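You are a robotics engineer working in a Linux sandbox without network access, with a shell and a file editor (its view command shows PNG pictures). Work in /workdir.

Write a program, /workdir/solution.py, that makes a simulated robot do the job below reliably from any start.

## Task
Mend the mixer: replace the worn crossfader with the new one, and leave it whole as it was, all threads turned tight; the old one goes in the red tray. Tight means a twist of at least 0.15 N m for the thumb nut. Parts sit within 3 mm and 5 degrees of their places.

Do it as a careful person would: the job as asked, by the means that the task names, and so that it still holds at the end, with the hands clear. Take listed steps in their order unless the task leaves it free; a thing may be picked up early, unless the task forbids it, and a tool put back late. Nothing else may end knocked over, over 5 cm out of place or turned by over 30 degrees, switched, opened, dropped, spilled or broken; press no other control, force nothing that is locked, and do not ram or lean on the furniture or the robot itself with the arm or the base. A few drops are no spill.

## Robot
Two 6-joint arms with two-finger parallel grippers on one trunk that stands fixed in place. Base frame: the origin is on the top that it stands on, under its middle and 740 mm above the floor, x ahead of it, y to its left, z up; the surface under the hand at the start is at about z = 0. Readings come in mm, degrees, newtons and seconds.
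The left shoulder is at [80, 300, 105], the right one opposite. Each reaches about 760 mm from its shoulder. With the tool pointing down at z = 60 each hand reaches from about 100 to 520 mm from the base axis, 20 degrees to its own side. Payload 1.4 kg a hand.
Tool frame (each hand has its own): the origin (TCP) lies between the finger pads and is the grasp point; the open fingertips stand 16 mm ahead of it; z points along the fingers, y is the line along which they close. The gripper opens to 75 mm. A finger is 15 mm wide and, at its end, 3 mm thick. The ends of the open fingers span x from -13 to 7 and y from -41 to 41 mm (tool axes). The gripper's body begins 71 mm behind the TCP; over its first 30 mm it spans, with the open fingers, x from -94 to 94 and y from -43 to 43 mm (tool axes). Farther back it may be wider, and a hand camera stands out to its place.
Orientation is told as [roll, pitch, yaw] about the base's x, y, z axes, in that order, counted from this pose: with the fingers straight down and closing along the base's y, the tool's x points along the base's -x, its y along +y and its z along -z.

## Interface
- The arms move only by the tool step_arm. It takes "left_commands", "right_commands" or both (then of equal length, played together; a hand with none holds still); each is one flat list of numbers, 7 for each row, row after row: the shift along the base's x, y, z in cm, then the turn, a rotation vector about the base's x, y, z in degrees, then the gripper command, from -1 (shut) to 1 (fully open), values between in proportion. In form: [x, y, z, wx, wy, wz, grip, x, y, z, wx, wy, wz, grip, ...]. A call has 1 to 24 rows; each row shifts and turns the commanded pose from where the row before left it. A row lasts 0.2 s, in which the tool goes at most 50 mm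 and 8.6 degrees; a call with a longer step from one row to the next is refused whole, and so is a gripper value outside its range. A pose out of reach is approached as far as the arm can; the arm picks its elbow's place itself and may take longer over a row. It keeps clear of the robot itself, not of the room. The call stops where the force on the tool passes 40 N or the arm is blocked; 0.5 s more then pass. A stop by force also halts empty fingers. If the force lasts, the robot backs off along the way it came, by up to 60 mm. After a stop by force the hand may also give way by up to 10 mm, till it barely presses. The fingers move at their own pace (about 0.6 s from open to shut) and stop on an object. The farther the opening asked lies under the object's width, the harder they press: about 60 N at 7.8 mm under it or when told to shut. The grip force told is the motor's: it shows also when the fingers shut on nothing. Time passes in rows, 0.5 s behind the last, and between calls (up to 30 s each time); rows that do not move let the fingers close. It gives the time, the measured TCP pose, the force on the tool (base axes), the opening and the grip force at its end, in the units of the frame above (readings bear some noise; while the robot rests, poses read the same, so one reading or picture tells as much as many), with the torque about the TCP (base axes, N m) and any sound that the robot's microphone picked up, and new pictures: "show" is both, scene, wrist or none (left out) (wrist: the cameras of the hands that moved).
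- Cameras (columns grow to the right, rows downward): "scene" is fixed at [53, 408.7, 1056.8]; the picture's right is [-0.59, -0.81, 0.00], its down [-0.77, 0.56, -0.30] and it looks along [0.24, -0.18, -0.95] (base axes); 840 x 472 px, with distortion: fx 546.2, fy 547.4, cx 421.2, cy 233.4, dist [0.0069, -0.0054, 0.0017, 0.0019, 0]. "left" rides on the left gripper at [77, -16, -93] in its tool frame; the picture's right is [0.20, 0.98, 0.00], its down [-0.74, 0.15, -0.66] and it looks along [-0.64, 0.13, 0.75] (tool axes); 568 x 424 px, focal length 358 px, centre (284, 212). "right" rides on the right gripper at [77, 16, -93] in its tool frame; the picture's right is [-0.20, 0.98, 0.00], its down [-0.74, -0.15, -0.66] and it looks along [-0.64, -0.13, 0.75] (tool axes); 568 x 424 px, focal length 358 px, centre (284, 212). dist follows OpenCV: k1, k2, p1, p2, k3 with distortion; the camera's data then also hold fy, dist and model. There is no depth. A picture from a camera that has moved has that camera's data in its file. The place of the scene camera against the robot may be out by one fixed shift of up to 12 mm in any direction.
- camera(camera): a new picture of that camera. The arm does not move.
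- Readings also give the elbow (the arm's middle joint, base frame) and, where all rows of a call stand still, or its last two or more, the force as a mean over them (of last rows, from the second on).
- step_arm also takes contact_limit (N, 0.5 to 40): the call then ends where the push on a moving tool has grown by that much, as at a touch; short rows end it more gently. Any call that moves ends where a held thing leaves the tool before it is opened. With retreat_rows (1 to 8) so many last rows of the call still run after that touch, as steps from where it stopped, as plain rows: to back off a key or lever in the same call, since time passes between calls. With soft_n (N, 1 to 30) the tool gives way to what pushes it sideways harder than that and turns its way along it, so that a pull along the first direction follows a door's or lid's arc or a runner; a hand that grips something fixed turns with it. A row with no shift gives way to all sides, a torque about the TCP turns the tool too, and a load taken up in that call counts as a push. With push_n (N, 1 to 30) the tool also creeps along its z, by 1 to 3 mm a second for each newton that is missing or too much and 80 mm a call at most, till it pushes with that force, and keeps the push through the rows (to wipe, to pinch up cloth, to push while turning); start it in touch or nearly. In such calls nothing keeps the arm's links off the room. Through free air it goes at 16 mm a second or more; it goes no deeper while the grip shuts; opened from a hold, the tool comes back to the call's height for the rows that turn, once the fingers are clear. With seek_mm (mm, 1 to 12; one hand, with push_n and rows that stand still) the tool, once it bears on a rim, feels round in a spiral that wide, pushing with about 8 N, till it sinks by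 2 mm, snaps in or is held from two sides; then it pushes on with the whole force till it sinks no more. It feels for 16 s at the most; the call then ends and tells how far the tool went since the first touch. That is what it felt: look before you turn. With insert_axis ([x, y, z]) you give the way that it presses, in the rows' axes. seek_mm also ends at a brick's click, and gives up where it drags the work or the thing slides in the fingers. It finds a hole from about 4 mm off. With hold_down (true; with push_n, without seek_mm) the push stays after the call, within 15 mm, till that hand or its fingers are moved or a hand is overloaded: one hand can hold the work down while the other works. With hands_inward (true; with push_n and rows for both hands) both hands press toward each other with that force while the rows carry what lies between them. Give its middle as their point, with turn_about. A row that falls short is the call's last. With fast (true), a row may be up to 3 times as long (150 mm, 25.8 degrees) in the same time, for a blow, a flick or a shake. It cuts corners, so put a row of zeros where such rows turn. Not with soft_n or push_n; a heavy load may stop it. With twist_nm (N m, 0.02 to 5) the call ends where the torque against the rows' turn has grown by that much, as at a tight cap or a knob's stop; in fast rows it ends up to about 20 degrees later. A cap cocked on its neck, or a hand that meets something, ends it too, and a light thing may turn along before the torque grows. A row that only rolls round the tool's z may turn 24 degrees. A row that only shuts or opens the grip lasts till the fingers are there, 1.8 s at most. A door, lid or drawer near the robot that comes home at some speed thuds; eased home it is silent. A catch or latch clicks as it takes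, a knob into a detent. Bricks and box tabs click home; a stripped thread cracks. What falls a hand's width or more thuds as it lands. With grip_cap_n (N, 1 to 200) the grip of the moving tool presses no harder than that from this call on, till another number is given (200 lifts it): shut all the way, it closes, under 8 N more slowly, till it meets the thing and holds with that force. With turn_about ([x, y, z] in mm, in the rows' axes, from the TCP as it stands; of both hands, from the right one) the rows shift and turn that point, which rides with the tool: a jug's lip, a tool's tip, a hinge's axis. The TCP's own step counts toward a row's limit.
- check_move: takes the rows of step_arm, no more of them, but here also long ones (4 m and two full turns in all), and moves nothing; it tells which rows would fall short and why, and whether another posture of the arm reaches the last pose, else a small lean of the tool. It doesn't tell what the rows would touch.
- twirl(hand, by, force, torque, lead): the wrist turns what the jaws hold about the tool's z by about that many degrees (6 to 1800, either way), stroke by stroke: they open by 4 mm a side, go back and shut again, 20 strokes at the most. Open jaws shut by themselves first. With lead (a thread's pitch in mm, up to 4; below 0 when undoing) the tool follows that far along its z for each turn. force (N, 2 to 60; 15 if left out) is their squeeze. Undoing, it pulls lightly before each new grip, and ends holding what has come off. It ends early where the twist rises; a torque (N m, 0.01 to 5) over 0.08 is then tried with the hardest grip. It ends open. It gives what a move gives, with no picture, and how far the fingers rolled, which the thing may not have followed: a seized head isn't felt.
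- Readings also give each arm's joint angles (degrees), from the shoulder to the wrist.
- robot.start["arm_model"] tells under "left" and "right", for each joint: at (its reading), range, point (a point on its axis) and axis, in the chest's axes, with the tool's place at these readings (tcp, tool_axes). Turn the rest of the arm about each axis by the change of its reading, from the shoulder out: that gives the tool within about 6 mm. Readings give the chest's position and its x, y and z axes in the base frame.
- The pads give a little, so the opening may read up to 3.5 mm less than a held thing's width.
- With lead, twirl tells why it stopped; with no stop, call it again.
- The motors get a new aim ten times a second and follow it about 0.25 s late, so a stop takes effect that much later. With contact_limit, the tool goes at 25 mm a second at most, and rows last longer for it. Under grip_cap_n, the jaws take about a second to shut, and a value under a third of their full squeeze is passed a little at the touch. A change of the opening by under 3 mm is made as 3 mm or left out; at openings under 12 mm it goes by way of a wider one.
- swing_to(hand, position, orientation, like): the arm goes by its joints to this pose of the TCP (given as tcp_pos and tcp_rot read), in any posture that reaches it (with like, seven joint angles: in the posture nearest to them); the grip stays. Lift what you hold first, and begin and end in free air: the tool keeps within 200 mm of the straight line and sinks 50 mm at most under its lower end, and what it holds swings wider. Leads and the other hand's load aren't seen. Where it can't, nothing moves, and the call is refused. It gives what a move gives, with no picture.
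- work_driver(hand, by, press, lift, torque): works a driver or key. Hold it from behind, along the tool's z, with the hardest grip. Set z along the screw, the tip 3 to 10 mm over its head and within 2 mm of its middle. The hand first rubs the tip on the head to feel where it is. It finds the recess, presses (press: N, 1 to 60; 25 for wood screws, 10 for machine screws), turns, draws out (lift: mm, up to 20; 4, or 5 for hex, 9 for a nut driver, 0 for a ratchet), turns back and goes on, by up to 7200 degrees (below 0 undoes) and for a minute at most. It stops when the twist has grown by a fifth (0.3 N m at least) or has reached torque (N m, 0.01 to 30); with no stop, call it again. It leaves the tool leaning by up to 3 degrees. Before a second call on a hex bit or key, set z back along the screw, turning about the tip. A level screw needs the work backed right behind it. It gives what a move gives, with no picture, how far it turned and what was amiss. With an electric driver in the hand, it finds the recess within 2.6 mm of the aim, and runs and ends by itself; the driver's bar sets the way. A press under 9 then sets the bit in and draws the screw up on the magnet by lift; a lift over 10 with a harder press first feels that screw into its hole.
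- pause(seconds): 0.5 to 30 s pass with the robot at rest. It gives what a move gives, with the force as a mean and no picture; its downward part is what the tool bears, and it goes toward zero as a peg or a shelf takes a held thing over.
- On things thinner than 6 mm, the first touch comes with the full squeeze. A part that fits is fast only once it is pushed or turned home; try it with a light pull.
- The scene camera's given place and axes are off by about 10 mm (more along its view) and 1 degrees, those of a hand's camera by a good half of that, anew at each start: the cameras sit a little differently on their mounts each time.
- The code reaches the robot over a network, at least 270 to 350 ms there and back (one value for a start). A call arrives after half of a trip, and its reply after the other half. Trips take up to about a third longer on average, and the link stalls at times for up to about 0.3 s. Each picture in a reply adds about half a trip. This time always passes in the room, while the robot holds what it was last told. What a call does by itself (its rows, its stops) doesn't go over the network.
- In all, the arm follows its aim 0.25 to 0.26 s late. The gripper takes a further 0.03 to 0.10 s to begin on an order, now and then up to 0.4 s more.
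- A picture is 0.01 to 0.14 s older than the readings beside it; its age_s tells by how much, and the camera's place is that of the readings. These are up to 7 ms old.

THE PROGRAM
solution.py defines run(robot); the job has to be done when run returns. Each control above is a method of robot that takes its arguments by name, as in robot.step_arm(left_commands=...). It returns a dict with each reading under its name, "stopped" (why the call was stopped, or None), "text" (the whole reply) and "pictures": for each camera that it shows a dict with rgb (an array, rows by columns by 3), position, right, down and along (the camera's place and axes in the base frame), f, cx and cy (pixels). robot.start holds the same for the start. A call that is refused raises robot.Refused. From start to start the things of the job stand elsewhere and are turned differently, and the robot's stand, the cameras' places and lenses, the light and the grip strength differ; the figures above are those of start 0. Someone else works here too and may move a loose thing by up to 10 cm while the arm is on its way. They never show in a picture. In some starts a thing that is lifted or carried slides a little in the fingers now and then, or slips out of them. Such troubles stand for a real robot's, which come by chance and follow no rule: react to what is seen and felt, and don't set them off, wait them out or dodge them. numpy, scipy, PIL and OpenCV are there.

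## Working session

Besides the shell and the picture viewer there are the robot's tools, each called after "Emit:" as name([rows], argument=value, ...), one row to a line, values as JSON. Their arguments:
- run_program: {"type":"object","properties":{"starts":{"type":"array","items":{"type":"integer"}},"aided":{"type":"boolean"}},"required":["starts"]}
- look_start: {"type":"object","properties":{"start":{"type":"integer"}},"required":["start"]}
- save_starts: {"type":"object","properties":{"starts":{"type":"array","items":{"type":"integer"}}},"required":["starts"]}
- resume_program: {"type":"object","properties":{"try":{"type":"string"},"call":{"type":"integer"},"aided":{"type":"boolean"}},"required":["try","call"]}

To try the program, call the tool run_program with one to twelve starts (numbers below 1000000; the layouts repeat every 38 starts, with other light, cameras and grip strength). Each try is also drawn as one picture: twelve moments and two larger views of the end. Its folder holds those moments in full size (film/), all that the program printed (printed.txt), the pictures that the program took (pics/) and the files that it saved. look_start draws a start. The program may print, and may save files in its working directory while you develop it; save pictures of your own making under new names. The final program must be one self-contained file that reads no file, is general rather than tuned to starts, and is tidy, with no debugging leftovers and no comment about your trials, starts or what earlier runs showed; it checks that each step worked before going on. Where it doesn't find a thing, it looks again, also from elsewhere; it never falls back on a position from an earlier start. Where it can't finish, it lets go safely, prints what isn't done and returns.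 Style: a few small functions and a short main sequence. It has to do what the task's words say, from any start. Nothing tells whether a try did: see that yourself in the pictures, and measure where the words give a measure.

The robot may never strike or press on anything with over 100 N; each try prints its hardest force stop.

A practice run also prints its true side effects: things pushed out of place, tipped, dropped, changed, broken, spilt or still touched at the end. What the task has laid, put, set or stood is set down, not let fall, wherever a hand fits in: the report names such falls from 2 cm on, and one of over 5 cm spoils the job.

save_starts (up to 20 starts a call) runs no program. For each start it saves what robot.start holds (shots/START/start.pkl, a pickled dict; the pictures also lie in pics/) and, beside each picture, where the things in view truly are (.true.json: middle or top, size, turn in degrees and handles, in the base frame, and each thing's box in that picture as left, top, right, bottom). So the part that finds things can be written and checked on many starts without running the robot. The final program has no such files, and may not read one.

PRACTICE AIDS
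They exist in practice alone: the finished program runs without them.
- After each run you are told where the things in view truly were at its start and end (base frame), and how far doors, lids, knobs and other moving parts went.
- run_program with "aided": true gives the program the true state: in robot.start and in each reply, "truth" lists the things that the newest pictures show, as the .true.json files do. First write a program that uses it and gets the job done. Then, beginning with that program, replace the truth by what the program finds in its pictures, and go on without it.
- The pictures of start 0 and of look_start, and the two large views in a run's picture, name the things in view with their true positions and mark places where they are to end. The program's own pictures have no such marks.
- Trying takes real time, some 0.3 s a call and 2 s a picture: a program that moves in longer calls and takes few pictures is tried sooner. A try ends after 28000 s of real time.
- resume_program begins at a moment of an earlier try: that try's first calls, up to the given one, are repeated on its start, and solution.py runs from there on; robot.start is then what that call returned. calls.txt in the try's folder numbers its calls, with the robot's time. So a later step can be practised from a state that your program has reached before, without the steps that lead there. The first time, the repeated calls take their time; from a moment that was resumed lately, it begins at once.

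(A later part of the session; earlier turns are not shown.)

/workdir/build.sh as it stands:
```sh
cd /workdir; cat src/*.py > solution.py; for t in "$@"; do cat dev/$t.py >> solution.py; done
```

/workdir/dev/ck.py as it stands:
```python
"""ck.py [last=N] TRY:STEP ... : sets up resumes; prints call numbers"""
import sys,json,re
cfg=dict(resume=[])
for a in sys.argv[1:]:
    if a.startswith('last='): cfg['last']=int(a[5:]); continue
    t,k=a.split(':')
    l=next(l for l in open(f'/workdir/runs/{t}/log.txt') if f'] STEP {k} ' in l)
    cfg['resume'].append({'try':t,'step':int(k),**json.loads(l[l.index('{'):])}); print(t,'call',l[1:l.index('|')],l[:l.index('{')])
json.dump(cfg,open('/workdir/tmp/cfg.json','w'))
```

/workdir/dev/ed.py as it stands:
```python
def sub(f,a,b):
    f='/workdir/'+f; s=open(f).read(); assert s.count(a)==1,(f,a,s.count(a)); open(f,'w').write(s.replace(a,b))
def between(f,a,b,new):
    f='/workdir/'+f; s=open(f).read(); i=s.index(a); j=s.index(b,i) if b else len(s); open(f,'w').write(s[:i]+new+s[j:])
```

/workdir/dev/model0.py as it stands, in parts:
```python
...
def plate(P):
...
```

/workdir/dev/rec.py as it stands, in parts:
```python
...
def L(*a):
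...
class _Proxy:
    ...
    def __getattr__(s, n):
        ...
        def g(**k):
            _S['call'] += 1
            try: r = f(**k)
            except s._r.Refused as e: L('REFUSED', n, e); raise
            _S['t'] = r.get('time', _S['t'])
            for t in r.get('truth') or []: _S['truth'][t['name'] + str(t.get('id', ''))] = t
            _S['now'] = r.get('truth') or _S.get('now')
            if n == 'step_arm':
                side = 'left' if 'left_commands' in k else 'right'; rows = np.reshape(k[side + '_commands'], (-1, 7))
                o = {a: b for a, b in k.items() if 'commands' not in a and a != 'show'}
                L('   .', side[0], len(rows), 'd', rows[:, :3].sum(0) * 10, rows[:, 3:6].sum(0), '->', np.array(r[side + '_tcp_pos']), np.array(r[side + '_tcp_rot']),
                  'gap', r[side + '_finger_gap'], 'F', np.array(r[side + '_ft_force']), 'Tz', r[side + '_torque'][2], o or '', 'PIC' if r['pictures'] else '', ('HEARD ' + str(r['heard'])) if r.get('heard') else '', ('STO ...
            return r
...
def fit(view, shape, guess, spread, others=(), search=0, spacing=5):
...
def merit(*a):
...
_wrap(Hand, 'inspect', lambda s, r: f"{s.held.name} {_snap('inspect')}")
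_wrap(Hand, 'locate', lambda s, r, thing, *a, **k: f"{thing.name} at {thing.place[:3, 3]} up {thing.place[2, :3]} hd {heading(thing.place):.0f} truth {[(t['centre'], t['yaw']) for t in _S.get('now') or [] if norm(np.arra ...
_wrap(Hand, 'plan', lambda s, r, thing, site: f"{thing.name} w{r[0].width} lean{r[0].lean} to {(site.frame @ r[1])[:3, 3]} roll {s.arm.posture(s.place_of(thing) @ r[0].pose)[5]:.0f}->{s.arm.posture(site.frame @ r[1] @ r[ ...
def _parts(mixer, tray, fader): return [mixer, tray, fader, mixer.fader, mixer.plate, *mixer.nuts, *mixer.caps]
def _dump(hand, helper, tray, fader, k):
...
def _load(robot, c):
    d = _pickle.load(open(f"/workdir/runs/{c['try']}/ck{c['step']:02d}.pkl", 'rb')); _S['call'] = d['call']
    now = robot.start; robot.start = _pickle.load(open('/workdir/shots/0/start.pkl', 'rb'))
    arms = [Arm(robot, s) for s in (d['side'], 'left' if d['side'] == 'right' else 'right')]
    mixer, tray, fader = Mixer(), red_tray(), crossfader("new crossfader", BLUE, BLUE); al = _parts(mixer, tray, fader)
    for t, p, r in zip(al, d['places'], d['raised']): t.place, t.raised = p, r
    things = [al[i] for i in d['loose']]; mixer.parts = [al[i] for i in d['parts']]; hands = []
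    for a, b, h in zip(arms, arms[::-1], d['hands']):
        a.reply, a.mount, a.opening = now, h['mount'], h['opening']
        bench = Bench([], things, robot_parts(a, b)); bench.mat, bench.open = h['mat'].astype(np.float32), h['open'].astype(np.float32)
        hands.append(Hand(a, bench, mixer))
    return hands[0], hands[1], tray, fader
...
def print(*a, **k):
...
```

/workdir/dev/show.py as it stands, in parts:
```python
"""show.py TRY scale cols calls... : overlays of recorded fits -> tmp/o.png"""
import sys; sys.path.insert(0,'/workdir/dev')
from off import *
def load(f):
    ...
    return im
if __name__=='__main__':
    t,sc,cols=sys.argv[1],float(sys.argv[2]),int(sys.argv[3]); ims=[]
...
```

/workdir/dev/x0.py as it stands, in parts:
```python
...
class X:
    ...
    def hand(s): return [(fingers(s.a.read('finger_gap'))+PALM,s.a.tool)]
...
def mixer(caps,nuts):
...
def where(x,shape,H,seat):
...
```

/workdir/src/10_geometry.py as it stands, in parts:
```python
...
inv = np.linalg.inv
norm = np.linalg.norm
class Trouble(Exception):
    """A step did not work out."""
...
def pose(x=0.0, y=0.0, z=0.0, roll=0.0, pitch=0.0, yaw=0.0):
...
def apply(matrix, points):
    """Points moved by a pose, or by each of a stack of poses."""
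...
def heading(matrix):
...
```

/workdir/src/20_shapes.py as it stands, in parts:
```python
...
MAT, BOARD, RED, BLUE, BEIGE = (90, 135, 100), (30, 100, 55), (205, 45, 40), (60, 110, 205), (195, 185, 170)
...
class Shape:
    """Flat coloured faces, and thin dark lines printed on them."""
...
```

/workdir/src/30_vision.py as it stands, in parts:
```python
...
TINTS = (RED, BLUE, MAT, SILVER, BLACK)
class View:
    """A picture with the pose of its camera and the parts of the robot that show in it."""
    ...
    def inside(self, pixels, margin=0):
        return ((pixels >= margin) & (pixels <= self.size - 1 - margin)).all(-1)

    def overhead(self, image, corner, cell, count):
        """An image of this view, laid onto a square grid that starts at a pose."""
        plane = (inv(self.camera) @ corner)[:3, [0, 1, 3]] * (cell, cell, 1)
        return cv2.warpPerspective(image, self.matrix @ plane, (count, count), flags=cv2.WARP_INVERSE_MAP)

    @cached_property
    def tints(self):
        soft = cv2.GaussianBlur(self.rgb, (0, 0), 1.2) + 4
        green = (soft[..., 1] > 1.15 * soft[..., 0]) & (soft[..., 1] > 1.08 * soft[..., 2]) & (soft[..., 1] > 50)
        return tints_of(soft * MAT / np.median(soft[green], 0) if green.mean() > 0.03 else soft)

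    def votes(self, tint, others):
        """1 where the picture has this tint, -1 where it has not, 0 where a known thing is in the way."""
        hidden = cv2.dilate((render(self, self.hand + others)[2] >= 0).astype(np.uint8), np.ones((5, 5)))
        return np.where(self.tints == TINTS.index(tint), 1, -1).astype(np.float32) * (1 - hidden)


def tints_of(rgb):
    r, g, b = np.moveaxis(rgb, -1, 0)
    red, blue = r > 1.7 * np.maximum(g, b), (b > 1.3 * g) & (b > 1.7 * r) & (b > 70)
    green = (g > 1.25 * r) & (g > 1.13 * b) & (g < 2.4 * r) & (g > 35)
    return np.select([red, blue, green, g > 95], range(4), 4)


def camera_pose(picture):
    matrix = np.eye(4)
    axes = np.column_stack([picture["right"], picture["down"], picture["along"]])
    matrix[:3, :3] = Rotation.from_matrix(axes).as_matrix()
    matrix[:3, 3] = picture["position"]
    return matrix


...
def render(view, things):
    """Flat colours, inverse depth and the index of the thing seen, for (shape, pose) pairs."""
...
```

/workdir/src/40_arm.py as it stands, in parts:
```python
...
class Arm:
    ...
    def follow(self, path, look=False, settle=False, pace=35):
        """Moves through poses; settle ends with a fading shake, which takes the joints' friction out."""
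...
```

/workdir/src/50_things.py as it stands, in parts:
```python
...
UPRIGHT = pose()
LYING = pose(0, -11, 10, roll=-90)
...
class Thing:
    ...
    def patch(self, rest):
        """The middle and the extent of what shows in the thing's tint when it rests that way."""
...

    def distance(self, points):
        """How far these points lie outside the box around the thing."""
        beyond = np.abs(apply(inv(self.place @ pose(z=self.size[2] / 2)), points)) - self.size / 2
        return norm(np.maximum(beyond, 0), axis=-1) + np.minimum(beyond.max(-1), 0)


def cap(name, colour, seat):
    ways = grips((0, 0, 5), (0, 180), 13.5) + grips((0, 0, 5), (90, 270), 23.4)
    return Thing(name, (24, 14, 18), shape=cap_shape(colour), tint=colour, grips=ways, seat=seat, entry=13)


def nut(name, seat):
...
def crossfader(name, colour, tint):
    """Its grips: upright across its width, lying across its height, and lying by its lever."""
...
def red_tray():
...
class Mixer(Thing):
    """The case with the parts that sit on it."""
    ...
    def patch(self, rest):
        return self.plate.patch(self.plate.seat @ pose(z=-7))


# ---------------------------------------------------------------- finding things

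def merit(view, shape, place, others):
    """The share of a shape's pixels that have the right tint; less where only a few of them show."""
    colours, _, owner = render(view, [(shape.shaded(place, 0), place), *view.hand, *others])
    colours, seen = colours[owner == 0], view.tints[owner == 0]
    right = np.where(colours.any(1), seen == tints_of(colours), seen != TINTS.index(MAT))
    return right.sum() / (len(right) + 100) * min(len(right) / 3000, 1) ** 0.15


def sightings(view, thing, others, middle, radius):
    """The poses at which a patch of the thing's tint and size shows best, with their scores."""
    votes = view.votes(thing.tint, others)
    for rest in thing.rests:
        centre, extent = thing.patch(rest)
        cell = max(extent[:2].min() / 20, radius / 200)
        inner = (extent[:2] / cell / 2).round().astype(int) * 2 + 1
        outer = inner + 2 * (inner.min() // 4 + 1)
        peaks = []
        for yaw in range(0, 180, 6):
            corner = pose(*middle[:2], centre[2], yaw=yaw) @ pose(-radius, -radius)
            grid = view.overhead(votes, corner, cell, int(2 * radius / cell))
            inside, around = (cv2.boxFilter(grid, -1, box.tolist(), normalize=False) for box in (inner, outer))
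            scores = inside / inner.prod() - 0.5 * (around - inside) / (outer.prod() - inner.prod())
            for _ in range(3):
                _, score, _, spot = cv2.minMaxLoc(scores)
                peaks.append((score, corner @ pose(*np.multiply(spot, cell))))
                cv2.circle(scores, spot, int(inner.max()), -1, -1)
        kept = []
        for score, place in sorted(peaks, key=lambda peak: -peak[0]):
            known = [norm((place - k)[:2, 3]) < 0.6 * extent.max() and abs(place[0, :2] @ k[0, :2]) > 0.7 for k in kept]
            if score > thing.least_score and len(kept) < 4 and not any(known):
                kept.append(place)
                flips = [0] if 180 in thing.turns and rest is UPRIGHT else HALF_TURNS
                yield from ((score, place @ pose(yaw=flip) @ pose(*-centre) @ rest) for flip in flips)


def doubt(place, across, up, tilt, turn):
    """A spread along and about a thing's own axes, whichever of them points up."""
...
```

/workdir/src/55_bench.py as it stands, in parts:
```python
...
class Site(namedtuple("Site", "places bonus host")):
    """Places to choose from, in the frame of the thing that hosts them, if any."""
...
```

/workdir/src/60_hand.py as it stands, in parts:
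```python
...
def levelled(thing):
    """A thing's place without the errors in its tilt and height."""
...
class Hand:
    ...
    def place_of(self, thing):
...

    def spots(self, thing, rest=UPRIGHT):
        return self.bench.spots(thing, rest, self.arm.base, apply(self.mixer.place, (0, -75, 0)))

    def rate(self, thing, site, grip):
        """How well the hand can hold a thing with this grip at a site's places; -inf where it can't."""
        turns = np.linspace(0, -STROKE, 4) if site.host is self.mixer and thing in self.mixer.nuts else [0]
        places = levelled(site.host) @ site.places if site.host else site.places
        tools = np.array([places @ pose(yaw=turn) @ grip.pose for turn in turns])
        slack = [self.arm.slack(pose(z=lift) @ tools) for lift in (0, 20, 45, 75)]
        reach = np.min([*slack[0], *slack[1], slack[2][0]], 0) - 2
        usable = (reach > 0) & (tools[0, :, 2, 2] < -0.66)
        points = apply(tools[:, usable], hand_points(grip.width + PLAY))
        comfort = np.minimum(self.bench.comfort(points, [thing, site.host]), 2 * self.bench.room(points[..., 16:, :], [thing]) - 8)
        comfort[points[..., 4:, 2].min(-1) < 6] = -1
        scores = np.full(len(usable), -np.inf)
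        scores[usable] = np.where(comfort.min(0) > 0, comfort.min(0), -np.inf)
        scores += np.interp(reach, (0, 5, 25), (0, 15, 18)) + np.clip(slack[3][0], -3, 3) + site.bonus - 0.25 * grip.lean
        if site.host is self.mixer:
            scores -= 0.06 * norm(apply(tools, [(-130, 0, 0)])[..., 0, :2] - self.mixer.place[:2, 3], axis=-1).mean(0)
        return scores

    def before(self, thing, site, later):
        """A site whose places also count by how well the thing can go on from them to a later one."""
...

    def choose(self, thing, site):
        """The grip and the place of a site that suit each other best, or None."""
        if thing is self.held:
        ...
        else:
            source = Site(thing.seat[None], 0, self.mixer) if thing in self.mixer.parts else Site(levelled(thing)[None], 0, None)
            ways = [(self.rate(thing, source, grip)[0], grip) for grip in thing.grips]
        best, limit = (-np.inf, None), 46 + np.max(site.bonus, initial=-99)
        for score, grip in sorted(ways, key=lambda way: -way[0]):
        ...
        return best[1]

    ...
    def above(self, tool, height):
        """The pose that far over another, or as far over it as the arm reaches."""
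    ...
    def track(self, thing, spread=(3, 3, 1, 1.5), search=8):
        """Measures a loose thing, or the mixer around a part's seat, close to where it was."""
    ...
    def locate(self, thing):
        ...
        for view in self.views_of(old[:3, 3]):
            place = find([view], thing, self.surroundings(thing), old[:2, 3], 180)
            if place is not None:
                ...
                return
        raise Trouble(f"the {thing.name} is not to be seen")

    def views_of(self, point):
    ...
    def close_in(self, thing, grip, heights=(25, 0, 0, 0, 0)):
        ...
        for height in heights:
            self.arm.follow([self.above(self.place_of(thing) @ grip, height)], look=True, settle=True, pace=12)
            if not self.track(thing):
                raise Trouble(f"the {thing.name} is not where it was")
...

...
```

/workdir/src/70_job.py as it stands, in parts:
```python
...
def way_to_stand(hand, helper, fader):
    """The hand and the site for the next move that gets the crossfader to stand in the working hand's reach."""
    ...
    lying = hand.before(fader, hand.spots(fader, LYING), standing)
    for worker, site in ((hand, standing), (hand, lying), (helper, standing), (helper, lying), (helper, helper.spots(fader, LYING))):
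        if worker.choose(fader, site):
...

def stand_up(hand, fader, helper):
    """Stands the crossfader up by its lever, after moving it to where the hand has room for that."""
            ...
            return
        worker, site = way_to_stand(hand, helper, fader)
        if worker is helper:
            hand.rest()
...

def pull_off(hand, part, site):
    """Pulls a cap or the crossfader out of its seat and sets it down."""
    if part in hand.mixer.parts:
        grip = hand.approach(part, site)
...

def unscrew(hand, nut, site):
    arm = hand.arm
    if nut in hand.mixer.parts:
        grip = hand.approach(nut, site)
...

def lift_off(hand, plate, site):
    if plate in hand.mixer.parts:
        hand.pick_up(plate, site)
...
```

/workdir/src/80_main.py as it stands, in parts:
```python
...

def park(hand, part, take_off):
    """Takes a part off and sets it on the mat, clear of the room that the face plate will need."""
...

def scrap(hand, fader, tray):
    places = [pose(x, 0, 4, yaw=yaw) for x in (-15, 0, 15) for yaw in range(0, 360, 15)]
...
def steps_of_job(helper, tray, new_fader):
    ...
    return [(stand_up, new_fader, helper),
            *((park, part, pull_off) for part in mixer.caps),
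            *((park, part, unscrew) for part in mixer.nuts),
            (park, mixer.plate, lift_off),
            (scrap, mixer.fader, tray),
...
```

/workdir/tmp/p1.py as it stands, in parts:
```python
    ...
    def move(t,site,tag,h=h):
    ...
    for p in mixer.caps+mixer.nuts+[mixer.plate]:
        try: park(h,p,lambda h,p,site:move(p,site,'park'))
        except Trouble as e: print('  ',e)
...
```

View /workdir/tmp/o.png

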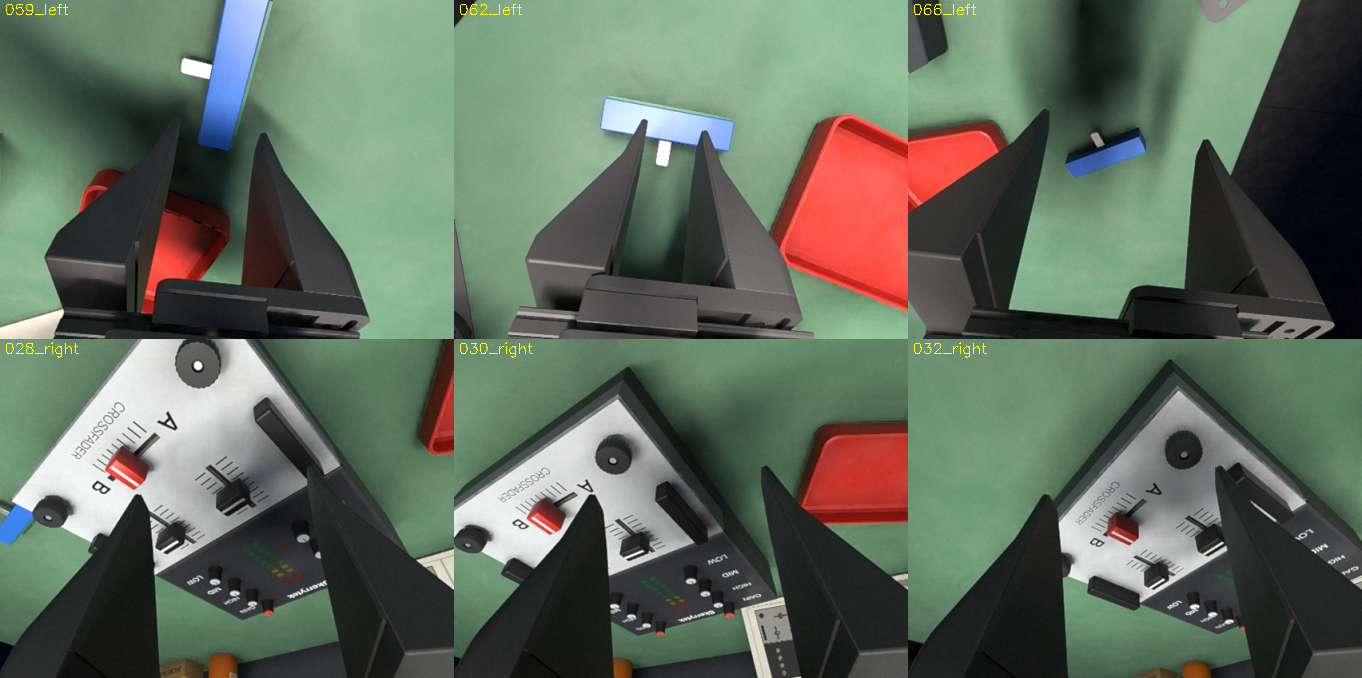

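```bash
cd /workdir && python3 - <<'E'
import sys; sys.path.insert(0,'/workdir/dev')
from ed import *
sub('dev/rec.py',"if norm(np.array(t['centre'][:2])","if 'centre' in t and norm(np.array(t['centre'][:2])")
sub('dev/rec.py','def _parts(','''_find0 = find
def find(views, thing, others=(), middle=(250, 0), radius=600):
    r = _find0(views, thing, others, middle, radius); _os.makedirs('finds', exist_ok=True); sh = lambda l: [((o.faces, o.lines), p) for o, p in l]
    _pickle.dump(dict(views=[dict(rgb=cv2.imencode('.png', v.rgb.astype(np.uint8))[1], lens=v.lens, centre=v.centre, camera=v.camera, hand=sh(v.hand)) for v in views], name=thing.name, parts=[p.name for p in getattr(thing, 'parts', [])],
        others=sh(others), middle=middle, radius=radius, old=thing.place, result=r, truth=list(_S['truth'].values())), open(f"finds/{_S['call']:04d}_{thing.name.replace(' ', '-')}.pkl", 'wb'))
    L('find', thing.name, len(views), None if r is None else (r[:3, 3], round(heading(r))))
    return r
def _parts(''')
sub('dev/rec.py',"_S['truth'][t['name'] + str(t.get('id', ''))] = t","_S['truth'][t['name']] = t")
sub('src/60_hand.py','''            self.arm.follow([self.above(self.place_of(thing) @ grip, height)], look=True, settle=True, pace=12)
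''','''            goal = self.place_of(thing) @ grip
            goal = self.above(goal, height) if height == 0 else goal @ pose(z=-height)
            self.arm.follow([goal], look=True, settle=True, pace=12)
''')
sub('src/60_hand.py','''            goal = self.place_of(thing) @ grip
            goal = self.above(goal, height) if height == 0 else goal @ pose(z=-height)
            self.arm.follow([goal], look=True, settle=True, pace=12)
''','''            self.arm.follow([self.place_of(thing) @ grip @ pose(z=-height)], look=True, settle=True, pace=12)
''')
E
cat > dev/refind.py <<'E'
import sys; sys.path.insert(0,'/workdir/dev')
from off import *
def load_find(f):
    d=pickle.load(open(f,'rb')); sh=lambda l:[(Shape(*o),p) for o,p in l]
    d['views']=[View(dict(rgb=cv2.imdecode(v['rgb'],1),f=v['lens'][0],fy=v['lens'][1],cx=v['centre'][0]+.5,cy=v['centre'][1]+.5),v['camera'],sh(v['hand'])) for v in d['views']]
    m=Mixer(); al={t.name:t for t in [m,red_tray(),crossfader('new crossfader',BLUE,BLUE),*m.parts]}
    if d['name']=='mixer': m.parts=[al[n] for n in d['parts']]
    d['thing']=al[d['name']]; d['others']=sh(d['others']); return d
def explain(d,top=8):
    th=d['thing']; shape=th.shape
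    found=[(score,place,view) for view in d['views'] for score,place in sightings(view,th,d['others'],d['middle'],d['radius'])]
    for sc,place,view in sorted(found,key=lambda e:-e[0])[:top]:
        t=f"  v{d['views'].index(view)} s{sc:.2f} {place[:3,3]} {heading(place):.0f}"
        for search in (24,8):
            place,q=fit(view,shape,place,doubt(place,20,7,1.5,7),view.hand+d['others'],search); t+=f" -> {place[:3,3]} {heading(place):.0f} q{q:.2f}"
        print(t,f"m{merit(view,shape,place,d['others']):.2f}")
if __name__=='__main__':
    for f in sys.argv[1:]:
        d=load_find(f); print(f,'old',None if d['old'] is None else (d['old'][:3,3],round(heading(d['old'])))); explain(d)
    v=d['views'][-1]; cv2.imwrite('/workdir/tmp/o.png',np.hstack([v.rgb,np.array(TINTS)[v.tints]]).astype(np.uint8)[...,::-1])
E
python3 dev/ck.py last=-1; sh build.sh rec; python3 - <<'E'
import cv2,numpy as np
im=cv2.imread('/workdir/runs/019_start1/pics/062_left.png')[...,::-1]
for p in ((220,140),(270,150),(320,165),(270,130),(100,100),(300,80),(520,250)): print(p,im[p[1],p[0]])
E
```

```text
(220, 140) [219 243 255]
(270, 150) [203 225 254]
(320, 165) [158 190 255]
(270, 130) [134 159 135]
(100, 100) [134 170 141]
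(300, 80) [146 185 153]
(520, 250) [255  96  86]
```

Emit:
run_program(starts=[24], aided=true)

```text
start 24: the program ran to its end; ended at 104 s after 24 calls; force stops 0; side effects: none; picture: runs/020_start24/film.png
truly, at the start (base frame, mm): scratch mixer middle [408.0, -188.0, 38.0], turned -38.0 degrees; face plate middle [363.0, -247.0, 69.0], turned -38.0 degrees; new crossfader middle [483.0, -421.0, 10.0], turned -36.0 degrees; thumb nut middle [267.0, -233.0, 69.0], turned -38.0 degrees; black fader cap middle [357.0, -196.0, 72.0], turned -38.0 degrees; thumb nut middle [401.0, -336.0, 69.0], turned -38.0 degrees; black fader cap middle [414.0, -240.0, 72.0], turned -38.0 degrees; red fader cap middle [343.0, -273.0, 72.0], turned -38.0 degrees; worn crossfader middle [343.0, -273.0, 54.0], turned -38.0 degrees; scrap tray top [243.0, 17.0, 4.0], turned -68.0 degrees; leaflet middle [466.0, 242.0, 133.0], turned -47.0 degrees; red tray middle [243.0, 17.0, 13.0], turned -68.0 degrees
truly, at the end (base frame, mm): scratch mixer middle [408.0, -188.0, 38.0], turned -38.0 degrees; face plate middle [363.0, -247.0, 69.0], turned -38.0 degrees; new crossfader middle [483.0, -421.0, 10.0], turned -36.0 degrees; thumb nut middle [267.0, -233.0, 69.0], turned -38.0 degrees; black fader cap middle [357.0, -196.0, 72.0], turned -38.0 degrees; thumb nut middle [401.0, -336.0, 69.0], turned -38.0 degrees; black fader cap middle [414.0, -240.0, 72.0], turned -38.0 degrees; red fader cap middle [343.0, -273.0, 72.0], turned -38.0 degrees; worn crossfader middle [343.0, -273.0, 54.0], turned -38.0 degrees; scrap tray top [243.0, 17.0, 4.0], turned -68.0 degrees; leaflet middle [466.0, 242.0, 133.0], turned -47.0 degrees; red tray middle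 [243.0, 17.0, 13.0], turned -68.0 degrees
The mixer is mended.
```

```bash
cd /workdir && grep "find\|locate" runs/020_start24/log.txt | cut -c1-200; python3 dev/refind.py $(ls runs/020_start24/finds/*mixer.pkl | sed -n '2,4p')
```

```text
[7|21] find mixer 10 (array([ 401.3, -179. ,   -8.9]), -37)
[16|57] find red tray 17 (array([229.2,  22.7,   1.7]), 113)
[16|57] find new crossfader 17 (array([ 484.1, -412.3,    0.1]), 141)
[18|71] find mixer 1 None
[19|77] find mixer 1 None
[20|83] find mixer 1 None
[21|90] find mixer 1 None
[22|95] find mixer 1 (array([ 399.5, -201.1,   -5.6]), -40)
[22|95] locate mixer at [ 399.5 -201.1   -5.6] up [-0. -0.  1.] hd -40 truth [([408.0, -188.0, 38.0], -38.0)]
runs/020_start24/finds/0018_mixer.pkl old (array([ 401.34, -178.95,   -8.87]), -37)
  v0 s0.61 [ 243.14 -295.46    0.  ] 60 -> [ 251.52 -300.17    8.67] 61 q0.06 -> [ 253.5  -299.02   13.63] 62 q0.07 m0.20
  v0 s0.61 [ 373.04 -370.46    0.  ] -120 -> [ 378.59 -357.57    2.31] -120 q0.07 -> [ 381.63 -356.     -1.19] -120 q0.08 m0.29
  v0 s0.57 [ 254.05 -369.89    0.  ] 138 -> [ 265.23 -358.37    0.44] 140 q0.16 -> [ 269.22 -352.98    2.04] 140 q0.16 m0.30
  v0 s0.57 [ 354.41 -258.42    0.  ] -42 -> [ 365.74 -238.14    2.86] -40 q0.21 -> [ 366.5  -237.36    1.83] -40 q0.21 m0.46
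  v0 s0.38 [ 337.68 -179.6     0.  ] 12 -> [ 344.19 -190.8    -1.29] 12 q0.06 -> [ 346.44 -189.28   -3.72] 13 q0.07 m0.40
  v0 s0.38 [ 368.87 -326.32    0.  ] -168 -> [ 376.16 -333.81    3.98] -168 q0.07 -> [ 376.71 -335.62    3.41] -167 q0.09 m0.39
  v0 s0.26 [197.19  41.37   0.  ] 6 -> [215.37  30.28   1.56] 7 q0.06 -> [219.76  33.99   2.51] 7 q0.06 m0.04
  v0 s0.26 [ 212.87 -107.81    0.  ] -174 -> [ 220.15 -103.82    1.44] -172 q0.05 -> [223.36 -99.44  -5.9 ] -171 q0.06 m0.13
runs/020_start24/finds/0019_mixer.pkl old (array([ 401.34, -178.95,   -8.87]), -37)
  v0 s0.66 [ 243.12 -360.05    0.  ] 138 -> [ 244.3  -362.24    5.1 ] 140 q0.14 -> [ 242.97 -361.69    9.75] 141 q0.15 m0.56
  v0 s0.66 [ 343.49 -248.58    0.  ] -42 -> [ 345.12 -247.31   -1.31] -41 q0.10 -> [ 347.96 -246.93   -4.9 ] -41 q0.10 m0.52
  v0 s0.56 [ 262.8  -237.09    0.  ] 48 -> [ 259.53 -236.33   -5.43] 49 q0.13 -> [ 259.74 -236.31   -5.73] 49 q0.13 m0.47
  v0 s0.56 [ 374.28 -337.46    0.  ] -132 -> [ 377.45 -328.17    4.67] -130 q0.11 -> [ 381.21 -328.43    4.14] -129 q0.12 m0.56
  v0 s0.35 [397.68   4.72   0.  ] 126 -> [396.83   7.31  -0.46] 128 q0.09 -> [397.72   9.61  -1.64] 127 q0.10 m0.31
  v0 s0.35 [519.03  92.89   0.  ] -54 -> [519.74  93.04  -0.01] -54 q0.27 -> [519.45  91.97   0.27] -54 q0.28 m0.32
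  v0 s0.26 [424.1  71.2   0. ] 36 -> [418.27  69.4    2.94] 35 q0.14 -> [417.68  68.02   3.44] 34 q0.14 m0.26
  v0 s0.26 [512.27 -50.15   0.  ] -144 -> [512.67 -53.72  -2.92] -146 q0.10 -> [516.02 -54.51  -3.45] -148 q0.10 m0.47
runs/020_start24/finds/0020_mixer.pkl old (array([ 401.34, -178.95,   -8.87]), -37)
  v0 s0.87 [454.68 108.    -0.  ] 24 -> [443.15 118.86  -4.27] 32 q0.34 -> [444.27 119.21  -5.84] 32 q0.34 m0.61
  v0 s0.87 [515.69 -29.03  -0.  ] -156 -> [485.48 -27.2  -13.47] -152 q0.15 -> [477.99 -35.59 -19.19] -148 q0.15 m0.63
  v0 s0.66 [368.66  14.26   0.  ] 132 -> [373.52  18.59  -9.59] 130 q0.16 -> [373.99  17.52  -9.86] 129 q0.17 m0.47
  v0 s0.66 [480.13 114.63   0.  ] -48 -> [479.5  114.08  -4.52] -51 q0.33 -> [480.89 114.75  -6.31] -51 q0.33 m0.57
  v0 s0.65 [ 259.51 -374.8     0.  ] 138 -> [ 261.95 -369.12    3.31] 140 q0.19 -> [ 261.1  -369.39    4.57] 140 q0.19 m0.42
  v0 s0.65 [ 359.88 -263.33    0.  ] -42 -> [ 365.44 -243.46    4.95] -39 q0.20 -> [ 367.27 -241.62    4.2 ] -40 q0.21 m0.52
  v0 s0.60 [ 265.32 -257.2     0.  ] 54 -> [ 268.04 -242.8     4.13] 53 q0.10 -> [ 267.38 -242.4     4.65] 53 q0.10 m0.28
  v0 s0.60 [ 386.67 -345.36    0.  ] -126 -> [ 387.99 -343.06    1.99] -124 q0.12 -> [ 391.64 -346.65   10.83] -122 q0.12 m0.50
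```

View /workdir/tmp/o.png

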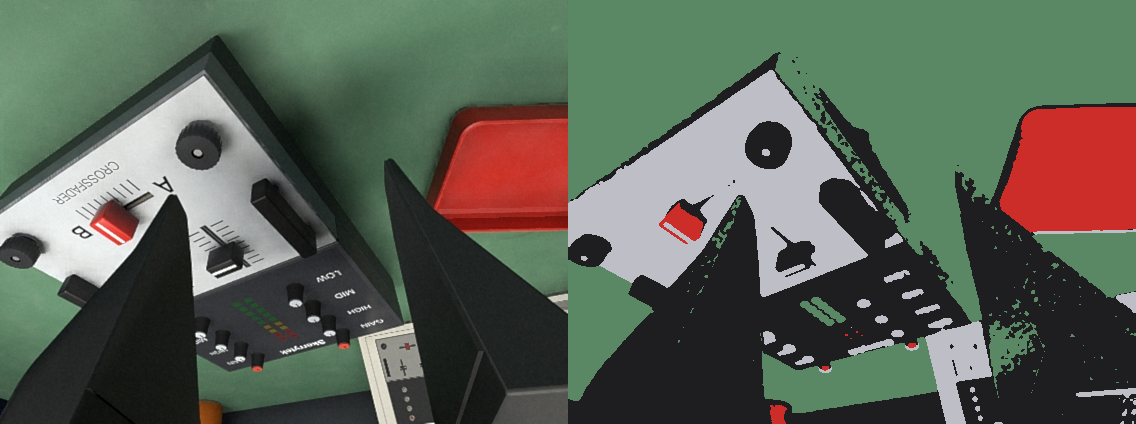

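```bash
cd /workdir && python3 - <<'E'
import sys; sys.path.insert(0,'/workdir/dev')
from ed import *
between('src/30_vision.py','    @cached_property\n    def tints','def camera_pose','''    @cached_property
    def tints(self):
        """For each of the tints, where the picture may show it. The mat sets the white balance."""
        soft = cv2.GaussianBlur(self.rgb, (0, 0), 1.2) + 4
        r, g, b = np.moveaxis(soft, -1, 0)
        green = (g > 1.15 * r) & (g > 1.08 * b) & (g > 50)
        masks = tints_of(soft * MAT / np.median(soft[green], 0) if green.mean() > 0.03 else soft)
        masks[TINTS.index(BLUE)] |= (b > 200) & (b > r + 25) & (b > g + 5)
        return masks

    def votes(self, tint, others):
        """1 where the picture has this tint, -1 where it has not, 0 where a known thing is in the way."""
        hidden = cv2.dilate((render(self, self.hand + others)[2] >= 0).astype(np.uint8), np.ones((5, 5)))
        return np.where(self.tints[TINTS.index(tint)], 1, -1).astype(np.float32) * (1 - hidden)


def tints_of(rgb):
    r, g, b = np.moveaxis(rgb, -1, 0)
    red, blue = r > 1.5 * np.maximum(g, b), (b > 1.3 * g) & (b > 1.7 * r) & (b > 70)
    green = (g > 1.25 * r) & (g > 1.13 * b) & (g < 2.4 * r) & (g > 35)
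    grey = ~(red | blue | green)
    return np.array([red, blue, green, grey & (g > 95), grey & (g < 120)])


''')
sub('src/50_things.py','''view.tints[owner == 0]
    right = np.where(colours.any(1), seen == tints_of(colours), seen != TINTS.index(MAT))''','''view.tints[:, owner == 0]
    right = np.where(colours.any(1), (seen & tints_of(colours)).any(0), ~seen[TINTS.index(MAT)])''')
sub('src/50_things.py','''            inside, around = (cv2.boxFilter(grid, -1, box.tolist(), normalize=False) for box in (inner, outer))''','''            inside, around = (cv2.boxFilter(grid, -1, box.tolist(), None, (-1, -1), False, cv2.BORDER_CONSTANT) for box in (inner, outer))''')
sub('src/60_hand.py','old[:2, 3], 180)','old[:2, 3], 130 + thing.size.max() / 2)')
sub('dev/refind.py','np.array(TINTS)[v.tints]','np.array(TINTS)[v.tints.argmax(0)]')
E
python3 dev/refind.py $(ls runs/020_start24/finds/*mixer.pkl | sed -n '2,4p') | grep -A3 runs
```

```text
runs/020_start24/finds/0018_mixer.pkl old (array([ 401.34, -178.95,   -8.87]), -37)
  v0 s0.52 [ 298.31 -320.73    0.  ] 138 -> [ 306.71 -308.43    3.8 ] 140 q0.20 -> [ 306.8  -308.3     3.72] 140 q0.20 m0.35
  v0 s0.52 [ 398.68 -209.26    0.  ] -42 -> [ 402.42 -196.12  -10.91] -40 q0.77 -> [ 402.4  -196.12  -10.91] -40 q0.77 m0.86
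  v0 s0.45 [ 263.69 -246.93    0.  ] 54 -> [ 270.58 -239.15    2.02] 55 q0.09 -> [ 270.85 -239.16    1.73] 55 q0.09 m0.29
--
runs/020_start24/finds/0019_mixer.pkl old (array([ 401.34, -178.95,   -8.87]), -37)
  v0 s0.64 [ 308.14 -309.8     0.  ] 138 -> [ 304.86 -311.26   -2.  ] 140 q0.32 -> [ 304.27 -311.67   -1.69] 140 q0.37 m0.62
  v0 s0.64 [ 408.51 -198.33    0.  ] -42 -> [ 400.51 -197.31   -8.  ] -40 q0.77 -> [ 400.5  -197.31   -8.01] -40 q0.77 m0.93
  v0 s0.48 [ 267.72 -231.63    0.  ] 48 -> [ 271.68 -217.21    8.55] 49 q0.12 -> [ 272.88 -217.48    7.1 ] 50 q0.12 m0.46
--
runs/020_start24/finds/0020_mixer.pkl old (array([ 401.34, -178.95,   -8.87]), -37)
  v0 s0.45 [ 298.85 -331.11    0.  ] 138 -> [ 306.27 -318.7    -5.4 ] 139 q0.27 -> [ 305.29 -318.45   -3.53] 140 q0.26 m0.47
  v0 s0.45 [ 399.22 -219.64    0.  ] -42 -> [ 399.94 -204.4   -11.19] -42 q0.40 -> [ 401.58 -205.32  -11.67] -40 q0.73 m0.84
  v0 s0.42 [ 271.55 -260.95    0.  ] 60 -> [ 273.12 -250.94    7.86] 59 q0.08 -> [ 278.58 -245.57    6.  ] 59 q0.09 m0.28
```

```bash
cd /workdir && python3 - <<'E'
import sys; sys.path.insert(0,'/workdir/dev')
from ed import *
between('src/50_things.py','    def distance(self, points):','def cap(','''    def distance(self, points):
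        return outside(points, self.place, self.size)


def outside(points, place, size):
    """How far points lie outside a box that stands at a place."""
    beyond = np.abs(apply(inv(place @ pose(z=size[2] / 2)), points)) - np.divide(size, 2)
    return norm(np.maximum(beyond, 0), axis=-1) + np.minimum(beyond.max(-1), 0)


''')
sub('src/50_things.py','''        return self.plate.patch(self.plate.seat @ pose(z=-7))
''','''        return self.plate.patch(self.plate.seat @ pose(z=-7))

    def distance(self, points):
        boxes = ((0, (220, 300, 61)), (-75, (200, 125, 81)), (82, (120, 110, 76)))
        return np.min([outside(points, self.place @ pose(y=y), size) for y, size in boxes], 0)
''')
sub('src/60_hand.py','''                return
        raise Trouble(f"the {thing.name} is not to be seen")''','''                return
            if self.track(thing, (8, 5, 2, 4), 20):
                return
        raise Trouble(f"the {thing.name} is not to be seen")''')
sub('src/60_hand.py','''            source = Site(thing.seat[None], 0, self.mixer) if thing in self.mixer.parts else Site(levelled(thing)[None], 0, None)
            ways = [(self.rate(thing, source, grip)[0], grip) for grip in thing.grips]
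''','''            ways = [(self.ease(thing, grip), grip) for grip in thing.grips]
''')
sub('src/60_hand.py','''    def before(self''','''    def ease(self, thing, grip):
        """How well the hand can take a thing from where it is."""
        here = Site(thing.seat[None], 0, self.mixer) if thing in self.mixer.parts else Site(levelled(thing)[None], 0, None)
        return self.rate(thing, here, grip)[0]

    def before(self''')
between('src/70_job.py','    for worker, site in ((hand, standing)','def stand_up','''    ways = (hand, standing), (hand, lying), (helper, standing), (helper, lying), (helper, helper.spots(fader, LYING))
    best = (-np.inf, hand, standing)
    for rank, (worker, site) in enumerate(ways):
        choice = worker.choose(fader, site) if best[0] < 15 - 3 * rank else None
        if choice:
            best = max(best, (min(worker.ease(fader, choice[0]), 15) - 3 * rank, worker, site), key=lambda way: way[0])
    return best[1:]


''')
sub('src/70_job.py','''        worker, site = way_to_stand(hand, helper, fader)
''','''        worker, site = way_to_stand(hand, helper, fader)
''')
E
(python3 tmp/p1.py 0 1 8 12 19 21 > tmp/pa.txt 2>&1 & python3 tmp/p1.py 22 24 25 31 32 37 > tmp/pb.txt 2>&1; wait); cat tmp/pa.txt tmp/pb.txt | grep  "==\|up \|NONE\|way\|Err"; python3 dev/ck.py; sh build.sh rec
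```

```text
== 0 left
   up left new w 21.4 lean 10 | r210 s-11 roll33 sl39 -> r238 s-72 roll-40 sl44 [114.  70.] 0.2s
   up left new w 7.8 lean 37 | r208 s-69 roll-89 sl20 -> r213 s-69 roll-72 sl29 [140. 100.] 0.3s
== 1 left
   up left new w 21.4 lean 0 | r355 s-77 roll-6 sl28 -> r211 s33 roll40 sl37 [223. 431.] 0.1s
   up left new w 7.8 lean 37 | r178 s31 roll87 sl13 -> r221 s28 roll76 sl32 [260. 400.] 0.3s
== 8 right
   up right new w 21.4 lean 69 | r550 s1 roll-96 sl22 -> r412 s73 roll20 sl33 [170.  86.] 0.1s
   up right new w 7.8 lean 37 | r393 s68 roll76 sl30 -> r403 s70 roll79 sl37 [200.  80.] 0.3s
   there is no way to move the face plate
   there is no way to move the face plate
   there is no way to move the face plate
   there is no way to move the face plate
   there is no way to move the face plate
   park face plate NONE 0
== 12 left
   up left new w 21.4 lean 0 | r411 s-53 roll23 sl20 -> r260 s-80 roll-4 sl36 [89. 57.] 0.2s
   up left new w 7.8 lean 37 | r242 s-74 roll-54 sl30 -> r232 s-71 roll-72 sl33 [140.  80.] 0.3s
== 19 left
   up left new w 21.4 lean 0 | r417 s-86 roll-29 sl19 -> r242 s-124 roll48 sl37 [-60.  89.] 0.1s
   up left new w 7.8 lean 37 | r209 s-125 roll111 sl7 -> r211 s-130 roll88 sl30 [-80. 140.] 0.3s
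== 21 left
   up left new w 21.4 lean 0 | r314 s-68 roll89 sl29 -> r243 s-77 roll24 sl37 [131.  77.] 0.1s
   up left new w 7.8 lean 37 | r215 s-81 roll73 sl31 -> r226 s-76 roll-80 sl34 [120.  80.] 0.3s
== 22 right
   up right new w 21.4 lean 10 | r207 s64 roll44 sl38 -> r381 s61 roll-13 sl39 [251.  17.] 0.4s
   up right new w 7.8 lean 37 | r361 s65 roll-76 sl34 -> r309 s64 roll19 sl30 [200. -20.] 0.3s
== 24 right
   up right new w 7.8 lean 37 | r433 s-19 roll89 sl29 -> r301 s-31 roll14 sl27 [ 320. -460.] 0.2s
== 25 right
   up right new w 21.4 lean 0 | r187 s69 roll-75 sl35 -> r278 s85 roll9 sl35 [ 69. -37.] 0.2s
   up right new w 7.8 lean 37 | r257 s79 roll61 sl33 -> r312 s72 roll12 sl29 [160.   0.] 0.3s
== 31 left
   up right new w 21.4 lean 0 | r183 s105 roll-2 sl37 -> r418 s109 roll-80 sl24 [-57.  89.] 0.1s
   up left new w 7.8 lean 37 | r214 s-127 roll90 sl8 -> r211 s-130 roll88 sl30 [-80. 140.] 0.3s
== 32 left
   up left new w 21.4 lean 10 | r422 s-80 roll-16 sl33 -> r241 s-124 roll53 sl42 [-60.  89.] 0.1s
   up left new w 7.8 lean 37 | r209 s-125 roll111 sl7 -> r211 s-130 roll88 sl30 [-80. 140.] 0.3s
== 37 right
   up right new w 7.8 lean 37 | r144 s128 roll-11 sl15 -> r226 s-39 roll-91 sl27 [ 240. -440.] 0.5s
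```

```bash
cd /workdir && python3 - <<'E'
import sys; sys.path.insert(0,'/workdir/dev')
from ed import *
between('src/60_hand.py','    def spots(self','    def rate','''    def spots(self, thing, rest=UPRIGHT):
        """The places on the mat for a thing; those in the room that the face plate will need count less."""
        plate = self.mixer.plate
        site = self.bench.spots(thing, rest, self.arm.base, apply(self.mixer.place, (0, -75, 0)))
        kept = thing is not plate and plate in self.mixer.parts and self.choose(plate, self.spots(plate))
        if kept:
            site.bonus[:] -= np.interp(outside(apply(site.places, thing.points), kept[1], plate.size).min(-1), (25, 50), (40, 0))
        return site

''')
between('src/80_main.py','def park(','def scrap','')
sub('src/80_main.py','''            *((park, part, pull_off) for part in mixer.caps),
            *((park, part, unscrew) for part in mixer.nuts),
            (park, mixer.plate, lift_off),''','''            *((pull_off, part) for part in mixer.caps),
            *((unscrew, part) for part in mixer.nuts),
            (lift_off, mixer.plate),''')
sub('src/70_job.py','''def pull_off(hand, part, site):
    """Pulls a cap or the crossfader out of its seat and sets it down."""
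''','''def pull_off(hand, part, site=None):
    """Pulls a cap or the crossfader out of its seat and sets it down."""
    site = site or hand.spots(part)
''')
sub('src/70_job.py','''def unscrew(hand, nut, site):
    arm = hand.arm
''','''def unscrew(hand, nut):
    arm, site = hand.arm, hand.spots(nut)
''')
sub('src/70_job.py','''def lift_off(hand, plate, site):
''','''def lift_off(hand, plate):
    site = hand.spots(plate)
''')
sub('tmp/p1.py',"park(h,p,lambda h,p,site:move(p,site,'park'))","move(p,h.spots(p),'park')")
E
python3 tmp/p1.py 8 | grep  "==\|up \|NONE\|way\|Err\|plate";  sh build.sh rec
```

```text
== 8 right
   up right new w 21.4 lean 69 | r550 s1 roll-96 sl22 -> r254 s-47 roll9 sl45 [ 228. -472.] 0.1s
   up right new w 7.8 lean 37 | r244 s-55 roll47 sl25 -> r352 s43 roll86 sl32 [320. -60.] 0.2s
   park face plate w 11.6 lean 10 | r204 s8 roll-39 sl28 -> r385 s83 roll-21 sl38 [200. 100.] 0.1s
   fit face plate w 11.6 lean 10 | r385 s83 roll-21 sl38 -> r204 s8 roll-39 sl28 [ 330. -336.] 0.0s
```

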